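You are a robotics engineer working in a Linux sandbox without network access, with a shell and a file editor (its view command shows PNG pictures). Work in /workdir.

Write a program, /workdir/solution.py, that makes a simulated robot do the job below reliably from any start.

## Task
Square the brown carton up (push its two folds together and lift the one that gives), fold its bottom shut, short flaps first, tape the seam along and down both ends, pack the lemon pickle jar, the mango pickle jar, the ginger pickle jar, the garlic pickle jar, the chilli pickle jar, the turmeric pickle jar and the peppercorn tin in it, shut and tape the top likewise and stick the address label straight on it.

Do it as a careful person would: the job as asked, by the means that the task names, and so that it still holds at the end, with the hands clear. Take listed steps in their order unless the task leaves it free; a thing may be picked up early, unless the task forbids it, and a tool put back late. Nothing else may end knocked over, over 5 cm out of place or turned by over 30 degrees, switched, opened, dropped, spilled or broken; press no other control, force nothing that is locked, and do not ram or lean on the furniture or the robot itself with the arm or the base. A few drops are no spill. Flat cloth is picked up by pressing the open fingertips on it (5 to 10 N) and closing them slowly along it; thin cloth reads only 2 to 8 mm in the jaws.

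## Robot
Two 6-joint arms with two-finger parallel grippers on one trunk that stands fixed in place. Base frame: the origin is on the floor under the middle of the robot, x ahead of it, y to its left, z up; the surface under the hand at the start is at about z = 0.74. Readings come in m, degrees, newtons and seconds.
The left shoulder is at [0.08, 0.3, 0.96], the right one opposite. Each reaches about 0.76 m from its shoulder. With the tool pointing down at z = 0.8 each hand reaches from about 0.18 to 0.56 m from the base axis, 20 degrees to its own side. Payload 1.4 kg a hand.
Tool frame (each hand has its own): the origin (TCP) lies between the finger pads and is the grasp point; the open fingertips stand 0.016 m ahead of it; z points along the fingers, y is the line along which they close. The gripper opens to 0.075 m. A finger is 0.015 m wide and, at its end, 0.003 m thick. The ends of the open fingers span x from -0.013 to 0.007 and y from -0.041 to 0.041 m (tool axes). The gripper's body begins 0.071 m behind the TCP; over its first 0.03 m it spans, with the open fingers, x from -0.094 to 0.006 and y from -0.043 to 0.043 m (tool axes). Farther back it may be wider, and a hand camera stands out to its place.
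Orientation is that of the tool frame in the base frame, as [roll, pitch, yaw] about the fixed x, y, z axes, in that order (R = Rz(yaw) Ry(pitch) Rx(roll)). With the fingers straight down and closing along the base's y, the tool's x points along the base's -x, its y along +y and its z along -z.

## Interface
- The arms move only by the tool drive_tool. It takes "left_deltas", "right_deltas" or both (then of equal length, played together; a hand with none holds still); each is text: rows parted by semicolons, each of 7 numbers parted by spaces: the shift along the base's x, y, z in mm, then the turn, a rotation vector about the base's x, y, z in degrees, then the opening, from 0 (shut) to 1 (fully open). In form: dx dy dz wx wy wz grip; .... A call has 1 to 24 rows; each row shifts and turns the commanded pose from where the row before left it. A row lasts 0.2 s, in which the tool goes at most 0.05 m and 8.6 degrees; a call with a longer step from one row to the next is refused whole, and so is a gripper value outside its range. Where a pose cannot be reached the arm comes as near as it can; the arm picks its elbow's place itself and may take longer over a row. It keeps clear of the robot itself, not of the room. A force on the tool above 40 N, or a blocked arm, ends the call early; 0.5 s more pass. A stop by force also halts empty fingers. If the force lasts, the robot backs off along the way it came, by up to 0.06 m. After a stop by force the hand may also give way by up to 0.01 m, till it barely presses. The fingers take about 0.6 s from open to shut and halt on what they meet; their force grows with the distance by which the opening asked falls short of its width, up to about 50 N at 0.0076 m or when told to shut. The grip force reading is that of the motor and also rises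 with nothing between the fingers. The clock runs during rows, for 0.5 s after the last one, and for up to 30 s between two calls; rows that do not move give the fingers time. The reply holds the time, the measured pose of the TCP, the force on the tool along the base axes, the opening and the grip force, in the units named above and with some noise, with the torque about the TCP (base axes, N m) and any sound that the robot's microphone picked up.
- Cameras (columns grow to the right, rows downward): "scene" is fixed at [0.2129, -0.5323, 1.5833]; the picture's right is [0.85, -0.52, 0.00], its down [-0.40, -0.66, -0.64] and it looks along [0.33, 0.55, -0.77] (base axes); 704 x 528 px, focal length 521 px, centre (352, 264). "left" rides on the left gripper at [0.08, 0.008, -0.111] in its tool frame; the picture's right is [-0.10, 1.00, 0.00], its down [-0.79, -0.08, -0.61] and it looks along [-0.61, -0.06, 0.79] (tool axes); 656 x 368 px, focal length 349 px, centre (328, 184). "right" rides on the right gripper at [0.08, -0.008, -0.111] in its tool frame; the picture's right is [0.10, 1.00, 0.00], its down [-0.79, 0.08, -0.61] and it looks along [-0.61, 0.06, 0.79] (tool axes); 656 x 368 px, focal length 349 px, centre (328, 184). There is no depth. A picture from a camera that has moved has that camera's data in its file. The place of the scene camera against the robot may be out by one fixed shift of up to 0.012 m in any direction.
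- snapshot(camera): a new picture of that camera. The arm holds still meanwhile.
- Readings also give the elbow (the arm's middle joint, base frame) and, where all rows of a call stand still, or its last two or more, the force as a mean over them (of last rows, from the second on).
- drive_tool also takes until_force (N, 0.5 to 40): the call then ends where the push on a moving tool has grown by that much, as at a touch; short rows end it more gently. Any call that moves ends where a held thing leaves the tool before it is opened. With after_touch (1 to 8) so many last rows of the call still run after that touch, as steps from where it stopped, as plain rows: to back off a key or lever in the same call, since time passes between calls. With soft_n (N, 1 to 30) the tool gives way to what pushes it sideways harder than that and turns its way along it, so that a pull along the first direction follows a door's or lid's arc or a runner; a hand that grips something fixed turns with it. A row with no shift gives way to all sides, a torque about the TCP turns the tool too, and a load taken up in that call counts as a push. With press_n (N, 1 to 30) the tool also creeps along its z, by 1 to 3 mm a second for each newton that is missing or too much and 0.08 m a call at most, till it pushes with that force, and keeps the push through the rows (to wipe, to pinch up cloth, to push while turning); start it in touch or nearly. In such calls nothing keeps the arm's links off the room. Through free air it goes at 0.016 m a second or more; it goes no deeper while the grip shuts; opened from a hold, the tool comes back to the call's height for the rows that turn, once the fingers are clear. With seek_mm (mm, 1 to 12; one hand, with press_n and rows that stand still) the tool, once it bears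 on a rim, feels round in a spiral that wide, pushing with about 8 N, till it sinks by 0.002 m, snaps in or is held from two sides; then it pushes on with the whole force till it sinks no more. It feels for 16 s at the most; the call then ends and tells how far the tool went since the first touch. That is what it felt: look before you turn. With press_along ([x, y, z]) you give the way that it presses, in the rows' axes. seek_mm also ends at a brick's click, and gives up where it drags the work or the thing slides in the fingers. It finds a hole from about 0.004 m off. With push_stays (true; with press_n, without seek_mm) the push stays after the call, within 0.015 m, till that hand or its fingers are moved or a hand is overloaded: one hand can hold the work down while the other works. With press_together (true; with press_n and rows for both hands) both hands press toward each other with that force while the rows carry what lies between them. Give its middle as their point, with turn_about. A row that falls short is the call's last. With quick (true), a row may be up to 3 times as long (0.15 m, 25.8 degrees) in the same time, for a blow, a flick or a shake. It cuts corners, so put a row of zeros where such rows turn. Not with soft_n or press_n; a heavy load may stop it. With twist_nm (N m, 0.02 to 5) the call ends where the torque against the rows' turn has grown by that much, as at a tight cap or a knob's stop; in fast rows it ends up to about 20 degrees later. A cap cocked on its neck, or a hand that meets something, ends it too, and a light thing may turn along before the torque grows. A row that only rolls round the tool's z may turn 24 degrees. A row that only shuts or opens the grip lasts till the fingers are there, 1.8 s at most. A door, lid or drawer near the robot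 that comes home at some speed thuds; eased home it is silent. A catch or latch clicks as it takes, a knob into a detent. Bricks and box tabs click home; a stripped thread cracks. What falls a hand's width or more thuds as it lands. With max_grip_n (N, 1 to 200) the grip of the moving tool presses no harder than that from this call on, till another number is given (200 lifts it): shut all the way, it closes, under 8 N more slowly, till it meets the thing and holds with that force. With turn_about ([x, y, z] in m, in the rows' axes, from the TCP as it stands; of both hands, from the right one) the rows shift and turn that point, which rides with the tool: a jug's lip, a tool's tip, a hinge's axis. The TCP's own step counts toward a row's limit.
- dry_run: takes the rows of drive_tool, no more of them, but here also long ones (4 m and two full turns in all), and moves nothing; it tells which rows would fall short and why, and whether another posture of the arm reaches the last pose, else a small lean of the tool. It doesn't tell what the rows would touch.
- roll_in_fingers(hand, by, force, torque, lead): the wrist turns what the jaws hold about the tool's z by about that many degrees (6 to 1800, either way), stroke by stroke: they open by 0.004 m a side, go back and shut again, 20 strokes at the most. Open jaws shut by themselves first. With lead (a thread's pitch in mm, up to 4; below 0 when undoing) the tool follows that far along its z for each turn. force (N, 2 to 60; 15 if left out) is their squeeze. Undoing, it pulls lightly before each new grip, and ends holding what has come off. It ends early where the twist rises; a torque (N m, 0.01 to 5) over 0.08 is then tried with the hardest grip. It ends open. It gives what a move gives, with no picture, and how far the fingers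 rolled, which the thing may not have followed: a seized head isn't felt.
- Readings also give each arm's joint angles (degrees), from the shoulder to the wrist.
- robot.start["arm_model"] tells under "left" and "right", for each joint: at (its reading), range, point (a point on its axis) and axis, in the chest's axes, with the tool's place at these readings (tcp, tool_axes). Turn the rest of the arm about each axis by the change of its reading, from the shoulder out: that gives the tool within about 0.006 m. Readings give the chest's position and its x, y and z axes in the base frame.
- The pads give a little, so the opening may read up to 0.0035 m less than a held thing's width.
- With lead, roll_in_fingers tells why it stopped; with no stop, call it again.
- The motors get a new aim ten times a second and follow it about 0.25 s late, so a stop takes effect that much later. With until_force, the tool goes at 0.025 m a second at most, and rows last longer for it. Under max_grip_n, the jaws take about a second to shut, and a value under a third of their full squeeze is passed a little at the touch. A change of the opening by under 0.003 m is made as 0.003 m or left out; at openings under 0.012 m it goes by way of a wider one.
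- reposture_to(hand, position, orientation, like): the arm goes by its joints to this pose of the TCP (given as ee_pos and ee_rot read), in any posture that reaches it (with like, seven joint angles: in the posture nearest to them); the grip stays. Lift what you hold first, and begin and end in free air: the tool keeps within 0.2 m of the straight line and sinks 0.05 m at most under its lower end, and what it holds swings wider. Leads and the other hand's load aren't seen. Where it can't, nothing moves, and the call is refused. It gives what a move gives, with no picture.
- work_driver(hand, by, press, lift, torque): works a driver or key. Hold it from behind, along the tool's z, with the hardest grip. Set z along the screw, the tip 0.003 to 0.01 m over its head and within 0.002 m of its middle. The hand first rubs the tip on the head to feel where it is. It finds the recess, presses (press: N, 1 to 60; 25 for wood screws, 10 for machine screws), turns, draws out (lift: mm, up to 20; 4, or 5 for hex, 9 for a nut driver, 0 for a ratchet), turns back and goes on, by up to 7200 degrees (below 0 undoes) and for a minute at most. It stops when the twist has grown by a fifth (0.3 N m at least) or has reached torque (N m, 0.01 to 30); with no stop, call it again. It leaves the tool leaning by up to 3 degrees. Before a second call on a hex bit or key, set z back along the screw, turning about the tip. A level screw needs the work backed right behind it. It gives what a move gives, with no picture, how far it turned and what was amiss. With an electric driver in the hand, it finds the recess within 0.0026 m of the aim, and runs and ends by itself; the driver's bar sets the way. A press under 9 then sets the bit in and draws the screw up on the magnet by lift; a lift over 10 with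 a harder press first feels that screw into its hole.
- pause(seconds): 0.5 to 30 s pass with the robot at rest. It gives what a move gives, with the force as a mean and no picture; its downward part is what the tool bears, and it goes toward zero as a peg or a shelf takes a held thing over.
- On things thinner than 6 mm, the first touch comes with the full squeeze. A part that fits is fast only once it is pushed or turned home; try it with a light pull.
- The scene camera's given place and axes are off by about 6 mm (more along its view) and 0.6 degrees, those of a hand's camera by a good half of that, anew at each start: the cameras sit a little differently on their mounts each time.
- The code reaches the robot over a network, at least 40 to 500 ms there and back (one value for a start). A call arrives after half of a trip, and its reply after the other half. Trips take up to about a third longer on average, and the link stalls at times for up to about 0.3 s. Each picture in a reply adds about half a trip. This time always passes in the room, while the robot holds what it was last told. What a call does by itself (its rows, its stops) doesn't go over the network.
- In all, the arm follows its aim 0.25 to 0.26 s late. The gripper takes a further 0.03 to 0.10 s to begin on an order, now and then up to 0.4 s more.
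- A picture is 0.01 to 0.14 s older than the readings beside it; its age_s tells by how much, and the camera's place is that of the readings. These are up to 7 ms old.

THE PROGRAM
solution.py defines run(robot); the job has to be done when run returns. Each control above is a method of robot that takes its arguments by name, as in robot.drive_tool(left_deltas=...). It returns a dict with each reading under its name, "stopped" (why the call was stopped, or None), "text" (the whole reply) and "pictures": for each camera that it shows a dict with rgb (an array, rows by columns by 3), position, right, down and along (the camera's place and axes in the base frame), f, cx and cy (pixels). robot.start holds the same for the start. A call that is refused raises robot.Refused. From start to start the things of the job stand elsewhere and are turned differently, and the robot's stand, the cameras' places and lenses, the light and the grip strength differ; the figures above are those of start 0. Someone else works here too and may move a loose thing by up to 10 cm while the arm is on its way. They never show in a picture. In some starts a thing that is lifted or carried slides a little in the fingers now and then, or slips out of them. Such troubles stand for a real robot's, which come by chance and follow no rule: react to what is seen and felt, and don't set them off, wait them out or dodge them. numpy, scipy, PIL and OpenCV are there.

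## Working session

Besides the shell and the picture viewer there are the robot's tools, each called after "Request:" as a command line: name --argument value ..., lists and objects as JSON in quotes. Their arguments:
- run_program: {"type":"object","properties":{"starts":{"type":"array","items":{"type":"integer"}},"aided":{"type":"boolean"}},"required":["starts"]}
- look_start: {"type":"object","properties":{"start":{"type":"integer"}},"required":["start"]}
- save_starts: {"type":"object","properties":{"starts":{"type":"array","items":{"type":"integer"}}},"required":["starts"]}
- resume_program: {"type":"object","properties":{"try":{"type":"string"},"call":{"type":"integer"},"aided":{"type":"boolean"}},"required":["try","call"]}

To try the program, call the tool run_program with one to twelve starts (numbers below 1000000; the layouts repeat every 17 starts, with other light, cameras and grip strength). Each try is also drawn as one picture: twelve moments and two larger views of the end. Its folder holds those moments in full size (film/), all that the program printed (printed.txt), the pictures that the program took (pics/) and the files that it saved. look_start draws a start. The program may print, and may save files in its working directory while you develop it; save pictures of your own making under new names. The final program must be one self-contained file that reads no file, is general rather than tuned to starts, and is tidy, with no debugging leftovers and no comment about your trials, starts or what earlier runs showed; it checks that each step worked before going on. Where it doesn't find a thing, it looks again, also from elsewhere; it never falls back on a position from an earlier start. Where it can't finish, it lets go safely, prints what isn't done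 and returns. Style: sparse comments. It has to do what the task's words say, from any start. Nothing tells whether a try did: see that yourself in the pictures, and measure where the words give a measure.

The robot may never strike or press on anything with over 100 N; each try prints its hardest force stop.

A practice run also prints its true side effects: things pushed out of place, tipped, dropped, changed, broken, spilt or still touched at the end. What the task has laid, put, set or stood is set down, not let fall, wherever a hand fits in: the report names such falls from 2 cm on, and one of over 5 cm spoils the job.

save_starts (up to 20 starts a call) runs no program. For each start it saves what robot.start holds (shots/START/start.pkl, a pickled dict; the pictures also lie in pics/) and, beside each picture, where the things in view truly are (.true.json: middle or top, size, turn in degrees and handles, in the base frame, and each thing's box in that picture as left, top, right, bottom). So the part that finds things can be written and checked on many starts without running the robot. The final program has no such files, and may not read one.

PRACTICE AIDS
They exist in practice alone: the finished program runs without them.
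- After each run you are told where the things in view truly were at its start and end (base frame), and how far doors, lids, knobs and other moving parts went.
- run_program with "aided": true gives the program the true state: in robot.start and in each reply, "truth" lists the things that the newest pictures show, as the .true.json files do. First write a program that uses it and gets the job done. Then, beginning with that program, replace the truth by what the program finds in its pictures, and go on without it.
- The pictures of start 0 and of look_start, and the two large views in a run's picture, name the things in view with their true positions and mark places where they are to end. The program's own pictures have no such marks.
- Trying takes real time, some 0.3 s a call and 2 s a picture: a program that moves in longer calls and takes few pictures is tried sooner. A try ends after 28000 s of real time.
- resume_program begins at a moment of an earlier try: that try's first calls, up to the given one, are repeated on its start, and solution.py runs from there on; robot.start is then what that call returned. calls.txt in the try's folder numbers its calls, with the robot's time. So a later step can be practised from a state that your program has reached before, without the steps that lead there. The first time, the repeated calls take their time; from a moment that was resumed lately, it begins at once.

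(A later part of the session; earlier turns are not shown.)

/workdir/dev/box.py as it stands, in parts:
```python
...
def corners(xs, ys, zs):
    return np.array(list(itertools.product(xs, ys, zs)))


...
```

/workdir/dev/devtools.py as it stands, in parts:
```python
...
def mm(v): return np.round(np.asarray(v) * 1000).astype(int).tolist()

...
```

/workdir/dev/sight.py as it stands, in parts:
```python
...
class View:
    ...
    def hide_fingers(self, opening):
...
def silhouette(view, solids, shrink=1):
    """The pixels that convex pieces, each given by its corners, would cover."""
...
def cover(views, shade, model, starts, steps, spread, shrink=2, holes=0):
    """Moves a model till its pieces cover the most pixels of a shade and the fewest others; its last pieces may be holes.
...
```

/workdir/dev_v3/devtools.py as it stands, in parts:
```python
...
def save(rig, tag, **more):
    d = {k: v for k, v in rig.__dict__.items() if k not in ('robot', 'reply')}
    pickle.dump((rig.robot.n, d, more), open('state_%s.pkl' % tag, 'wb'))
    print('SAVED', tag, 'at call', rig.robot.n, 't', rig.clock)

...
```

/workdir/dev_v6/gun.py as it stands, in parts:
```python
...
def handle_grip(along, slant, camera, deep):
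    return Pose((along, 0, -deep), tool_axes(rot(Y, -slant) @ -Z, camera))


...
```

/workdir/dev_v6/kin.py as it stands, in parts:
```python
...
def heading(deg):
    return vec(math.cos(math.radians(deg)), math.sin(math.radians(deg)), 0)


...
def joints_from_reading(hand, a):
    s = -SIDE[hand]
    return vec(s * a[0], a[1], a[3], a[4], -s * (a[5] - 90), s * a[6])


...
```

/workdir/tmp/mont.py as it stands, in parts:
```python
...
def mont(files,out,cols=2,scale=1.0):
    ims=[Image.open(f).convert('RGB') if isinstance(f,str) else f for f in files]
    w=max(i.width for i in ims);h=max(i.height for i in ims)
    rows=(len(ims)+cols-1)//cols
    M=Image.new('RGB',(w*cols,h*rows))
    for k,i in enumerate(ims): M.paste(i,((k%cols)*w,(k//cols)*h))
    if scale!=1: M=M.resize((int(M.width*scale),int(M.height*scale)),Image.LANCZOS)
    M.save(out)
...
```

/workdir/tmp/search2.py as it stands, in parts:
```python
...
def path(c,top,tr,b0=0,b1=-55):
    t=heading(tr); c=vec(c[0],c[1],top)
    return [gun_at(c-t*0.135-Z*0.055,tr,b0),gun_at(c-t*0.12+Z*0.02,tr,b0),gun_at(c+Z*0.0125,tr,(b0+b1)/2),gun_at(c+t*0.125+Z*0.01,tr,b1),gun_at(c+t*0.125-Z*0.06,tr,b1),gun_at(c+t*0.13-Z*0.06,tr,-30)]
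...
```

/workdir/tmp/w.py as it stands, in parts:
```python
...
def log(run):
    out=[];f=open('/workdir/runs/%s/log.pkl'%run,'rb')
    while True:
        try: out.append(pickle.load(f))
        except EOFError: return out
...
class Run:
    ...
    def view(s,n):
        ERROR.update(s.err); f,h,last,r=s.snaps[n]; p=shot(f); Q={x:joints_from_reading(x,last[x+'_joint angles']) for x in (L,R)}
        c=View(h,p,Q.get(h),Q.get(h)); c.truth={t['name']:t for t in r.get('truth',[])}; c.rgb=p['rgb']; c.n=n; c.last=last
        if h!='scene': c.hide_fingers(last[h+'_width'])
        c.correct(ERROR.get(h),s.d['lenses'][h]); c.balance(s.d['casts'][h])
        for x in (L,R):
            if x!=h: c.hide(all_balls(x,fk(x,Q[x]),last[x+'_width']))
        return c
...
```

```bash
cd /workdir/runs; show(){ sed -n "/^#$2 hold/,/^#$3 /p" 094_start$1/notes.txt | grep roll | sed 's/ roll / /; s/^#//; s/, /,/g; s/\] \[/→/; s/[][]//g' | tr '\n' ';'; echo; }; echo F0; show 0 607 665; echo F12; show 12 616 665; echo OK12; show 12 694 742; echo OK8; show 8 644 692; grep -h "heard" 094_start*/notes.txt | cut -c1-60 | tr '\n' ' '; python - <<'E'
import sys; sys.path.insert(0,'/workdir/tmp')
from w import *
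for run in ('094_start0','094_start12','094_start8','094_start16'):
    print(run,[n for n,name,a,r in log(run) if 'rip' in str(r.get('heard',''))])
E
```

```text
F0
608 -170,-40→-169,-5,-30;609 -160,-50→-165,-6,-31;610 -150,-50→-160,-8,-32;611 -140,-50→-156,-10,-34;612 -156,-35→-114,-4,-31;613 -114,-15→-108,5,-29;614 -114,-7→-108,9,-26;615 -114,1→-109,11,-15;616 -114,9→-109,7,-2;617 -114,17→-109,5,8;618 -114,25→-109,2,20;619 -114,33→-109,1,28;620 -84,30→-105,1,29;621 -86,10→-103,16,-12;622 -50,-16→-90,14,-33;628 -10,-16→-83,27,-26;629 30,-16→-80,70,-10;630 65,-16→-20,56,2;631 90,-16→11,55,6;632 93,6→21,51,12;633 101,6→56,23,17;634 109,6→93,-10,21;635 117,6→102,-10,21;636 125,6→111,-7,21;637 133,6→118,-4,21;638 141,6→123,-2,21;639 149,6→127,1,21;640 157,6→127,2,22;641 165,6→128,5,23;642 130,-22→111,0,19;643 117,-22→96,-5,18;644 106,-22→88,-8,19;645 102,-22→85,-7,19;646 103,-22→84,-6,19;647 72,-20→27,25,17;648 27,-20→-23,23,18;649 27,-62→-37,27,-4;650 27,-62→-69,19,-16;651 55,-57→-47,20,-7;653 55,60→5,13,58;654 0,80→-8,1,73;
F12
617 -170,-40→-166,9,-44;618 -160,-50→-157,7,-57;619 -150,-50→-147,3,-57;620 -140,-50→-136,3,-54;621 -130,-50→-127,1,-53;622 -120,-50→-117,1,-52;623 -110,-50→-114,0,-51;624 -100,-50→-113,-1,-49;625 -113,-35→-110,-12,-27;626 -110,-15→-108,-3,-18;627 -110,-7→-109,-3,-8;628 -110,1→-109,-1,-1;629 -110,9→-105,0,10;630 -110,17→-84,8,18;631 -82,10→-82,-6,15;632 -50,11→-67,-5,12;638 -10,11→-24,1,10;639 30,11→19,3,8;640 65,11→55,5,7;641 90,11→78,3,6;642 93,6→97,-9,5;643 101,6→106,-7,6;644 109,6→116,-7,6;645 117,6→139,2,-19;646 141,-22→136,7,-32;647 124,-20→128,0,-24;648 128,-20→128,0,-24;649 128,-62→127,2,-68;650 128,-62→134,-7,-57;651 156,-57→152,7,-63;653 156,60→150,9,52;654 0,80→0,7,72;
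OK12
695 -170,-40→-160,9,-46;696 -160,-50→-150,8,-58;697 -150,-50→-142,1,-56;698 -140,-50→-133,3,-52;699 -130,-50→-121,4,-52;700 -120,-50→-116,1,-51;701 -110,-50→-116,-2,-49;702 -100,-50→-115,-3,-50;703 -115,-35→-110,-13,-28;704 -110,-15→-110,-5,-14;705 -110,-7→-110,-3,-7;706 -110,1→-110,-1,1;707 -110,9→-103,1,11;708 -110,17→-79,10,16;709 -79,10→-76,-3,13;710 -50,9→-64,-5,10;716 -10,9→-19,-1,9;717 30,9→24,3,7;718 65,9→59,6,5;719 90,9→83,3,4;720 93,4→99,-8,4;721 101,4→108,-7,4;722 109,4→133,-2,-20;723 135,-24→133,8,-34;724 121,-22→124,3,-24;725 124,-22→124,1,-24;726 124,-64→124,1,-70;727 124,-64→130,-9,-59;728 152,-59→152,6,-65;730 152,60→152,6,51;731 0,80→2,7,68;
OK8
645 -170,-40→-159,11,-49;646 -160,-50→-149,6,-61;647 -150,-50→-142,3,-54;648 -140,-50→-131,2,-52;649 -130,-50→-121,2,-52;650 -120,-50→-113,1,-51;651 -110,-50→-113,-1,-49;652 -100,-50→-112,-2,-49;653 -112,-35→-107,-10,-28;654 -107,-15→-106,-6,-14;655 -107,-7→-106,-3,-8;656 -107,1→-107,0,-1;657 -107,9→-97,0,13;658 -107,17→-71,11,15;659 -71,10→-67,-2,12;660 -50,8→-60,-5,9;666 -10,8→-16,-1,7;667 30,8→25,4,4;668 65,8→59,5,3;669 90,8→84,2,2;670 93,2→100,-11,1;671 101,2→110,-9,2;672 109,2→136,-6,-16;673 138,-26→135,12,-35;674 123,-24→128,3,-28;675 128,-24→129,3,-27;676 128,-66→129,2,-73;677 128,-66→135,-8,-62;678 156,-61→155,5,-66;680 156,60→154,4,51;681 0,80→3,8,69;
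  [256] {'heard': 'snap'}   [319] {'heard': 'thud'}   [258] {'heard': 'snap'}   [420] {'heard': 'thud'}   [244] {'heard': 'snap'}   [263] {'heard': 'snap, rip'}   [282] {'heard': 'snap'}   [650] {'heard': 'snap'}   [726] {'heard': 'rip, snap, rip'}   [727] {'heard': 'snap'}   [258] {'heard': 'snap'}   [670] {'heard': 'rip, snap, rip'}   [671] {'heard': 'snap'}   [270] {'heard': 'snap'}   [324] {'heard': 'snap'}   [676] {'heard': 'rip, snap, rip'}   [677] {'heard': 'snap'} 094_start0 [234, 235, 239, 245, 246, 247, 248, 249, 254, 255]
094_start12 [257, 263, 264, 270, 271, 272, 273, 274, 275, 279, 281, 631, 638, 647, 703, 704, 707, 709, 710, 716, 717, 718, 719, 720, 724, 726]
094_start8 [301, 302, 306, 313, 314, 315, 316, 317, 321, 323, 653, 654, 657, 659, 660, 666, 667, 668, 669, 670, 674, 676]
094_start16 [235, 237, 240, 241, 247, 248, 249, 250, 251, 255, 257, 647, 648, 653, 654, 660, 661, 662, 663, 664, 668, 670]
```

```bash
cd /workdir/tmp; python - <<'E'
from w import *
a=Run('094_start12'); b=Run('094_start0')
mont([a.snaps[n][0] for n in (611,612,689,690,634,712)]+[b.snaps[n][0] for n in (602,603,624)],'m.png',3,0.62)
E
```

```text
(no output)
```

View /workdir/tmp/m.png

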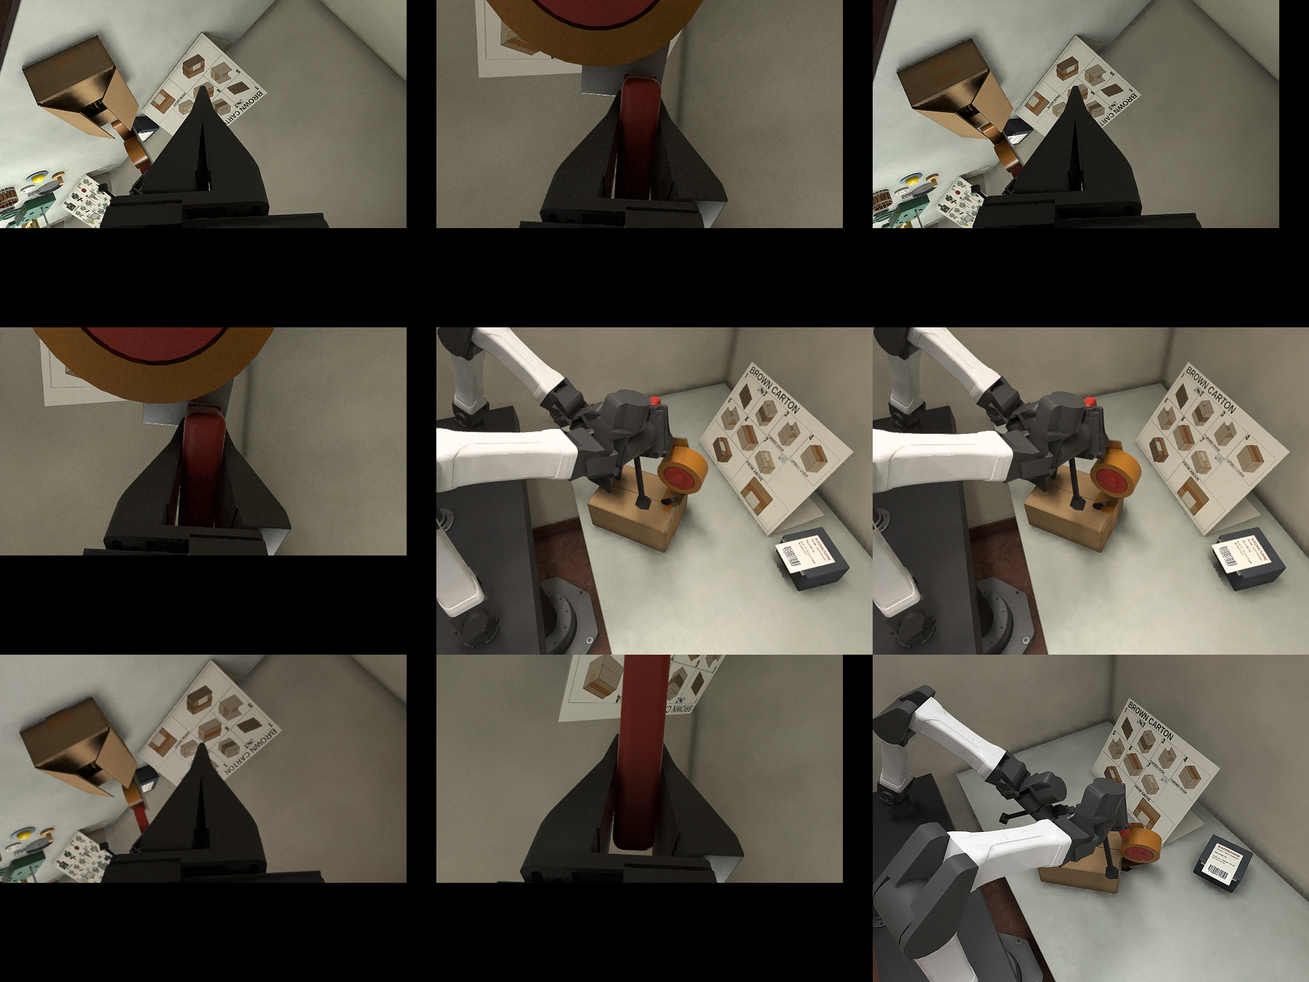

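```bash
cd /workdir/tmp; cat > rp.py <<'E'
from w import *
for run in sys.argv[1:]:
    lg={n:r for n,name,a,r in log(run)}; cur=None
    for line in open('/workdir/runs/%s/notes.txt'%run):
        m=re.match(r'#(\d+) roll \[(.*?)\] \[(.*?)\]',line)
        if ' hold ' in line: cur=[]; print(); print(run[4:],line.split()[0],end=' ')
        if m:
            n=int(m[1]); x,z=map(int,m[2].split(',')); at=list(map(int,m[3].split(','))); F=vec(*lg[n]['right_wrist_force'])@heading(135)
            if x<-60 and z>-51: cur.append(1); 
            if x<-60 and z>-45 and len(cur)>1 : print('%d:%d,%d f%.0f%s'%(z,at[0],at[2],F,'*'*('rip' in str(lg[n].get('heard')))),end=' | ')
E
python rp.py 094_start{0,1,4,5,8,10,12,16} 093_start6
```

```text
start0 #225 -35:-109,-28 f-1* | -15:-108,-18 f-8* | -7:-107,-6 f-4 | 1:-87,8 f-5 | 10:-74,6 f-3 | 
start0 #607 -35:-114,-31 f4 | -15:-108,-29 f-9 | -7:-108,-26 f-2 | 1:-109,-15 f-2 | 9:-109,-2 f-7 | 17:-109,8 f-1 | 25:-109,20 f0 | 33:-109,28 f-2 | 30:-105,29 f-6 | 10:-103,-12 f-4 | 
start0 !! 
start1 #226 -35:-110,-29 f-0* | -15:-110,-17 f-3 | -7:-111,-7 f-3* | 1:-107,5 f-2 | 9:-90,12 f1* | 10:-76,10 f-2 | 
start4 #237 -35:-107,-28 f-2* | -15:-106,-16 f-4 | -7:-106,-8 f-6* | 1:-107,-1 f-2 | 9:-100,11 f-2 | 17:-76,18 f5 | 10:-70,14 f-3* | 
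start5 #273 -35:-109,-32 f-5* | -15:-111,-16 f-6 | -7:-111,-9 f-6* | 1:-111,0 f-4 | 9:-105,13 f1 | 17:-82,17 f1 | 10:-78,14 f-1* | 
start8 #292 -35:-108,-30 f1* | -15:-107,-16 f-7* | -7:-108,-8 f-2 | 1:-106,2 f-1 | 9:-88,14 f1 | 10:-74,11 f-3* | 
start8 #644 -35:-107,-28 f-4* | -15:-106,-14 f-4* | -7:-106,-8 f-3 | 1:-107,-1 f-1 | 9:-97,13 f-1* | 17:-71,15 f2 | 10:-67,12 f-3* | 
start10 #211 -35:-109,-29 f-2* | -15:-110,-19 f-3* | -7:-110,-7 f-5 | 1:-109,1 f-3 | 9:-93,12 f-1 | 17:-71,18 f1 | 10:-67,9 f-4* | 
start12 #248 -35:-110,-30 f-1* | -15:-110,-17 f-3 | -7:-110,-9 f-2 | 1:-109,5 f-4 | 9:-107,8 f-0 | 17:-81,22 f4 | 10:-80,15 f-3* | 
start12 #616 -35:-110,-27 f-1 | -15:-108,-18 f-3 | -7:-109,-8 f-2 | 1:-109,-1 f-5 | 9:-105,10 f-2 | 17:-84,18 f0 | 10:-82,15 f-1* | 
start12 !! 
start12 #694 -35:-110,-28 f-1* | -15:-110,-14 f-3* | -7:-110,-7 f-2 | 1:-110,1 f-1 | 9:-103,11 f-0* | 17:-79,16 f1 | 10:-76,13 f-2* | 
start16 #226 -35:-109,-30 f-2* | -15:-109,-17 f-5 | -7:-109,-8 f-3* | 1:-108,2 f-4 | 9:-75,14 f3 | 10:-70,11 f-1* | 
start16 #638 -35:-109,-28 f-4* | -15:-108,-13 f-4* | -7:-109,-6 f-3 | 1:-109,-2 f-2 | 9:-96,15 f-0 | 17:-71,16 f0 | 10:-67,12 f-3* | 
start6 #224 -35:-113,-29 f-6* | -15:-112,-18 f-5 | -7:-112,-8 f-1* | 1:-110,7 f-3 | 9:-108,9 f-2 | 17:-83,15 f1* | 10:-79,12 f-3* | 
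```

```bash
cd /workdir/tmp; cat > gu.py <<'E'
from w import *
def ups():
    out=[]
    for run in ['094_start%d'%s for s in (0,1,4,5,8,10,12,16)]+['093_start6']:
        r=Run(run)
        for line in open('/workdir/runs/%s/notes.txt'%run):
            if 'gun up' in line: out.append((r,int(line.split()[0][1:])))
    return out
if __name__=='__main__':
    U=ups(); mont([r.snaps[n][0] for r,n in U],'m.png',5,0.4)
    for r,n in U:
        v=r.view(n); t=v.truth.get('red tape gun') or r.view(n-1).truth.get('red tape gun'); P=fk(R,joints_from_reading(R,v.last['right_joint angles'])); g=P@HOLD.inv()
        print(r.run[4:],n,t and (mm(g.inv()@vec(*t['handles'][0])),mm(g.inv()@vec(*t['centre'])),t['tilt']))
E
python gu.py
```

```text
start0 221 ([-5, -2, 9], [87, 16, 7], 90)
start0 603 ([61, -2, 2], [152, 17, -18], 101)
start1 222 ([-2, 2, 12], [91, 20, 10], 90)
start4 233 ([5, 4, 9], [98, 21, 8], 90)
start5 269 ([5, -1, 6], [98, 16, 5], 88)
start8 288 ([1, 4, 12], [94, 22, 10], 90)
start8 640 ([2, 4, 13], [95, 21, 10], 91)
start10 207 ([-3, 3, 9], [91, 21, 8], 89)
start12 244 ([4, 3, 8], [98, 19, 7], 89)
start12 612 ([5, 2, 5], [98, 20, -3], 92)
start12 690 ([1, 1, 7], [95, 20, 6], 90)
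start16 222 ([0, -2, 4], [94, 15, 1], 91)
start16 634 ([2, -1, 6], [95, 17, 5], 89)
start6 220 ([1, 0, 11], [95, 18, 10], 90)
```

View /workdir/tmp/m.png

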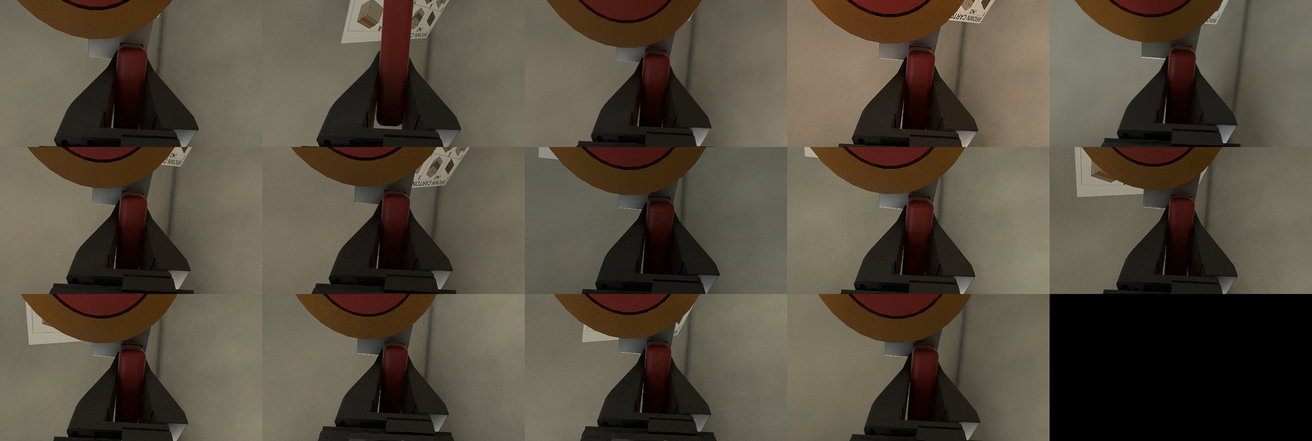

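```bash
cd /workdir/tmp; cat > gu2.py <<'E'
from gu import *
U=ups(); ims=[]
RR=float(sys.argv[1]); HE=float(sys.argv[2])
for r,n in U:
    v=r.view(n); t=v.truth.get('red tape gun') or r.view(n-1).truth.get('red tape gun'); P=fk(R,joints_from_reading(R,v.last['right_joint angles'])); g=P@HOLD.inv()
    h,c=g.inv()@vec(*t['handles'][0]),g.inv()@vec(*t['centre']); pitch=math.degrees((c[2]-h[2])/.093)
    v.warm=np.maximum(v.tan,v.crimson); v.usable[:]=1; v.hide_fingers(v.last['right_width']+.006)
    def gun(x): return P@handle_grip(x[0],x[1],X,x[2]).inv()
    def model(x): G=gun(x); return [G@corners((-0.06,HE),(-0.011,0.011),(-0.017,0.017)),G@np.array([REEL*vec(1,1,0)+RR*heading(a)+z*Z for a in range(0,360,10) for z in (-.024,.024)])]
    t0=time.time(); m,x,sh=cover([v],'warm',model,[(a,20,.003) for a in np.arange(-.05,.07,.01)],(.005,4,.004),(.05,20,.01))
    G=gun(x); print(r.run[4:],n,'true h',mm(h[[0,2]]),'%.1f'%pitch,'roller %.0f'%(1e3*(h[2]+(c[2]-h[2])*2.55)),' fit',mm((g.inv()@G.p)[[0,2]]),'%.1f'%(x[1]-20),'roller',mm(g.inv()@(G@ROLLER)-ROLLER),'%.2f %.1fs'%(sh,time.time()-t0))
    im=(v.rgb*(.5+.5*v.usable[...,None])).astype(np.uint8); s=silhouette(v,model(x)); im[(s>0)&(cv2.erode(s,np.ones((5,5)))==0)]=(0,255,0); Image.fromarray(im).save('g%d.png'%len(ims)); ims.append('g%d.png'%len(ims))
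mont([ims[k] for k in (0,1,3,9,10,11)],'m.png',3,0.6)
E
python gu2.py .06 .065
```

```text
start0 221 true h [-5, 9] -1.5 roller 3  fit [8, 15] 2.0 roller [8, 0, 7] 0.93 0.0s
start0 603 true h [61, 2] -12.4 roller -50  fit [59, 1] 11.2 roller [55, 0, -45] 0.98 0.0s
start1 222 true h [-2, 12] -1.1 roller 7  fit [5, 11] 3.6 roller [5, 0, -4] 0.94 0.0s
start4 233 true h [5, 9] -0.8 roller 6  fit [10, 11] 2.2 roller [10, 0, 2] 0.93 0.0s
start5 269 true h [5, 6] -0.4 roller 4  fit [10, 1] -2.0 roller [10, 0, 10] 0.91 0.0s
start8 288 true h [1, 12] -1.6 roller 6  fit [7, 9] 3.0 roller [7, 0, -3] 0.93 0.0s
start8 640 true h [2, 13] -1.5 roller 7  fit [9, 9] 0.8 roller [9, 0, 5] 0.91 0.0s
start10 207 true h [-3, 9] -0.7 roller 6  fit [5, 2] 0.2 roller [5, 0, 1] 0.93 0.0s
start12 244 true h [4, 8] -0.8 roller 5  fit [10, 3] -1.0 roller [10, 0, 7] 0.93 0.0s
start12 612 true h [5, 5] -4.7 roller -15  fit [10, 6] 5.0 roller [9, 0, -15] 0.92 0.0s
start12 690 true h [1, 7] -0.8 roller 4  fit [6, 10] 2.8 roller [6, 0, -1] 0.93 0.0s
start16 222 true h [0, 4] -2.2 roller -5  fit [6, 6] 4.2 roller [5, 0, -11] 0.91 0.0s
start16 634 true h [2, 6] -0.7 roller 4  fit [6, 7] 4.0 roller [5, 0, -10] 0.92 0.0s
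start6 220 true h [1, 11] -0.8 roller 8  fit [10, -3] -4.0 roller [9, 0, 13] 0.92 0.0s
```

View /workdir/tmp/m.png

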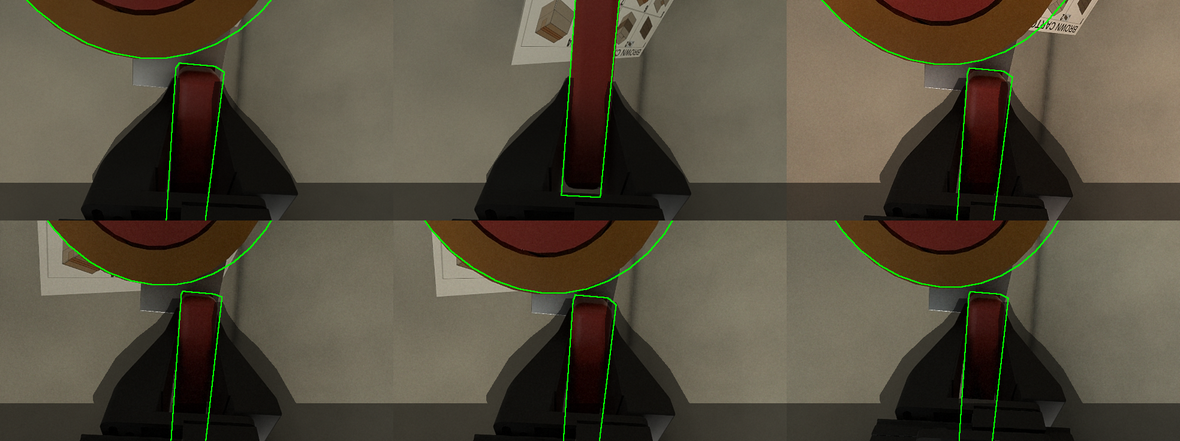

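```bash
cd /workdir/tmp; sed -i 's/(.005,4,.004),(.05,20,.01))/(.004,3,float(sys.argv[3])),(.05,20,.001),1)/' gu2.py; for a in "0.06 0.059 0" "0.06 0.059 0.002" "0.059 0.059 0"; do python gu2.py $a | awk '{print $(NF-5),$(NF-4),$(NF-2),"<",$9}' | tr '\n' ';'; echo; done; python gu2.py 0.06 0.059 0
```

```text
roller [8, 3] < 3;roller [56, -35] < -50;roller [6, 3] < 7;roller [10, 7] < 6;roller [10, 10] < 4;roller [8, 3] < 6;roller [10, 13] < 7;roller [4, -3] < 6;roller [10, 9] < 5;roller [13, 3] < -15;roller [7, 10] < 4;roller [6, -5] < -5;roller [8, 6] < 4;roller [6, -7] < 8;
roller [9, 11] < 3;roller [58, -38] < -50;roller [6, 3] < 7;roller [11, 4] < 6;roller [10, 11] < 4;roller [7, -4] < 6;roller [10, 7] < 7;roller [4, -3] < 6;roller [10, 12] < 5;roller [13, 3] < -15;roller [6, 4] < 4;roller [6, -4] < -5;roller [8, 7] < 4;roller [6, -6] < 8;
roller [8, 7] < 3;roller [56, -35] < -50;roller [4, -3] < 7;roller [10, 8] < 6;roller [9, 10] < 4;roller [8, 7] < 6;roller [10, 15] < 7;roller [4, 3] < 6;roller [8, 5] < 5;roller [10, -5] < -15;roller [6, 9] < 4;roller [6, 1] < -5;roller [6, 4] < 4;roller [6, 1] < 8;
start0 221 true h [-5, 9] -1.5 roller 3  fit [8, -1] -0.8 roller [8, 0, 3] 0.95 0.0s
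start0 603 true h [61, 2] -12.4 roller -50  fit [58, -1] 8.2 roller [56, 0, -35] 0.99 0.0s
start1 222 true h [-2, 12] -1.1 roller 7  fit [6, -1] -0.9 roller [6, 0, 3] 0.95 0.0s
start4 233 true h [5, 9] -0.8 roller 6  fit [11, -1] -2.0 roller [10, 0, 7] 0.94 0.0s
start5 269 true h [5, 6] -0.4 roller 4  fit [10, -2] -3.0 roller [10, 0, 10] 0.93 0.0s
start8 288 true h [1, 12] -1.6 roller 6  fit [8, -1] -0.8 roller [8, 0, 3] 0.94 0.0s
start8 640 true h [2, 13] -1.5 roller 7  fit [11, -3] -3.8 roller [10, 0, 13] 0.93 0.0s
start10 207 true h [-3, 9] -0.7 roller 6  fit [4, 1] 0.8 roller [4, 0, -3] 0.95 0.0s
start12 244 true h [4, 8] -0.8 roller 5  fit [10, -2] -2.8 roller [10, 0, 9] 0.95 0.0s
start12 612 true h [5, 5] -4.7 roller -15  fit [13, -1] -0.9 roller [13, 0, 3] 0.93 0.0s
start12 690 true h [1, 7] -0.8 roller 4  fit [7, -2] -3.0 roller [7, 0, 10] 0.93 0.0s
start16 222 true h [0, 4] -2.2 roller -5  fit [6, 1] 1.6 roller [6, 0, -5] 0.92 0.0s
start16 634 true h [2, 6] -0.7 roller 4  fit [8, -1] -1.7 roller [8, 0, 6] 0.93 0.0s
start6 220 true h [1, 11] -0.8 roller 8  fit [7, 2] 2.1 roller [6, 0, -7] 0.96 0.0s
```

```bash
cd /workdir/runs; sed -n '/== 2/,$p' 094_start5/notes.txt | grep -v ' roll ' | cut -c1-165; sed -n '335p;537p' ../dev/job.py; sed -n '/^#22[0-9]/p;/^#23[0-3]/p' 094_start5/moves.txt | cut -c1-120; cd ../tmp; python w.py 094_start5 3 0.6 231 232 233
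```

```text
== 2 stand it bottom up: call 117 t 177
#121 flap 0.0027
#130 carton bottom up [419, -79] [132.   0.   0.   0.   0.] share 0.95 ERR [-3, -1] 2.9 true [ 0. -0.  1. nan]
#133 flap 0.0027
#141 carton bottom up [443, -66] [140.   0.   0.   1.   1.] share 0.95 ERR [-3, 0] 0.7 true [ 1. -0.  1. nan]
#144 flap 0.0027
#152 carton bottom up [443, -73] [138.   0.   0.   3.   1.] share 0.95 ERR [-4, -1] 0.3 true [-1. -0.  1. nan]
== 3 lay the tape gun ready: call 152 t 236
#155 gun [345, -393] 1 share 0.95 ERR [5, -6] 1.0
#159 handle 0.0218
#166 gun [368, -472] 51 share 0.93 ERR [2, -3] 0.4
== 4 fold the short bottom flaps: call 166 t 255
#172 flap 0.0027
#181 pressed  moved [10, 4] [25. -0. -2. -3.]
#187 flap 0.0027
#196 pressed  moved [2, 13] [25. 25. -2. -3.]
#201 carton bottom up [441, -63] [143.  25.  25.   2.   1.] share 0.96 ERR [-2, -3] 0.7 true [25. 25. -2. nan]
#212 carton bottom up [442, -65] [142.  90.  90.   1.  -0.] share 0.97
== 5 fold the long bottom flaps: call 212 t 314
#215 flap 0.0027
#225 flap 0.0027
!! #230 stopped in row 3 (left hand): the held thing left the tool; the commanded pose is now the measured one [349, 335]
#242 carton bottom up [375, -48] [122.  90.  90.  26.  42.] share 0.97 ERR [-3, -4] 0.8 true [92. 95. 27. 44.]
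#245 flap 0.0027
#256 carton bottom up [378, -44] [122.  90.  90.  48.  42.] share 0.97 ERR [0, -2] 0.6 true [92. 95. 49. nan]
== 6 tape the bottom: call 256 t 400
#260 gun [368, -473] 52 share 0.91 ERR [2, -4] 1.4
#264 handle 0.0218
#269 gun up  moved [4, 1] [nan 95. 49. 44.]
#273 hold [0.337 0.014 0.921] moved [7, 6] [92. 95. 90. 90.]
#291 view  moved [8, 5] [92. 95. 90. 90.]
  [301] {'right hand out of reach, approached as far as the arm can': 'row 1 (row 1: the arm would meet the other arm; short by 0.008 m and 0.0 degrees)'}
  [302] {'right hand out of reach, approached as far as the arm can': 'row 1 (row 1: the arm would meet the other arm; short by 0.011 m and 2.0 degrees)'}
  [303] {'right hand out of reach, approached as far as the arm can': 'row 1 (row 1: the arm would meet the other arm; short by 0.019 m and 3.0 degrees)'}
  [304] {'right hand out of reach, approached as far as the arm can': 'row 1 (row 1: the arm would meet the other arm; short by 0.027 m and 5.0 degrees)'}
!! #304 a hand falls short of its aim [599, 567, 537]
        self.go({L: self.pinching(out, 71, 0.055)}, speed=0.1)
            self.go({R: gun_command(gun_at(box @ (vec(x, 0, z) + bias), seam, tilt), box.r @ vec(*push))}, speed=speed, turn=25)
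#220 l tip[357, 52, 927] miss[1, -1, 4] F[2, -2, -2] w11
#221 r tip[457, -57, 921] miss[-1, -13, -38] F[1, 2, 17] w0
#222 r tip[504, -23, 1016] miss[-2, 2, 1] F[8, 4, 2] w0
#223 l tip[282, -35, 958] miss[-1, -1, 1] F[1, 1, -3] w53
#224 l tip[326, -72, 958] miss[3, -2, 1] F[-3, 2, 0] w53
#225 l tip[327, -73, 957] miss[1, -1, 2] F[0, 4, -1] w3
#226 l tip[372, -38, 967] miss[-27, 1, -66] F[-1, 4, 14] w3
#227 r tip[447, -83, 1005] miss[-15, -26, -11] F[2, 6, -1] w0
#228 r tip[468, -71, 974] miss[-28, -22, -52] F[1, 0, 14] w0
#229 l tip[358, -46, 957] miss[-5, 3, -26] F[0, 0, 3] w12
#230 l tip[329, -19, 945] miss[0, 0, 0] F[-1, 0, 1] w11
[231, 232, 233]
```

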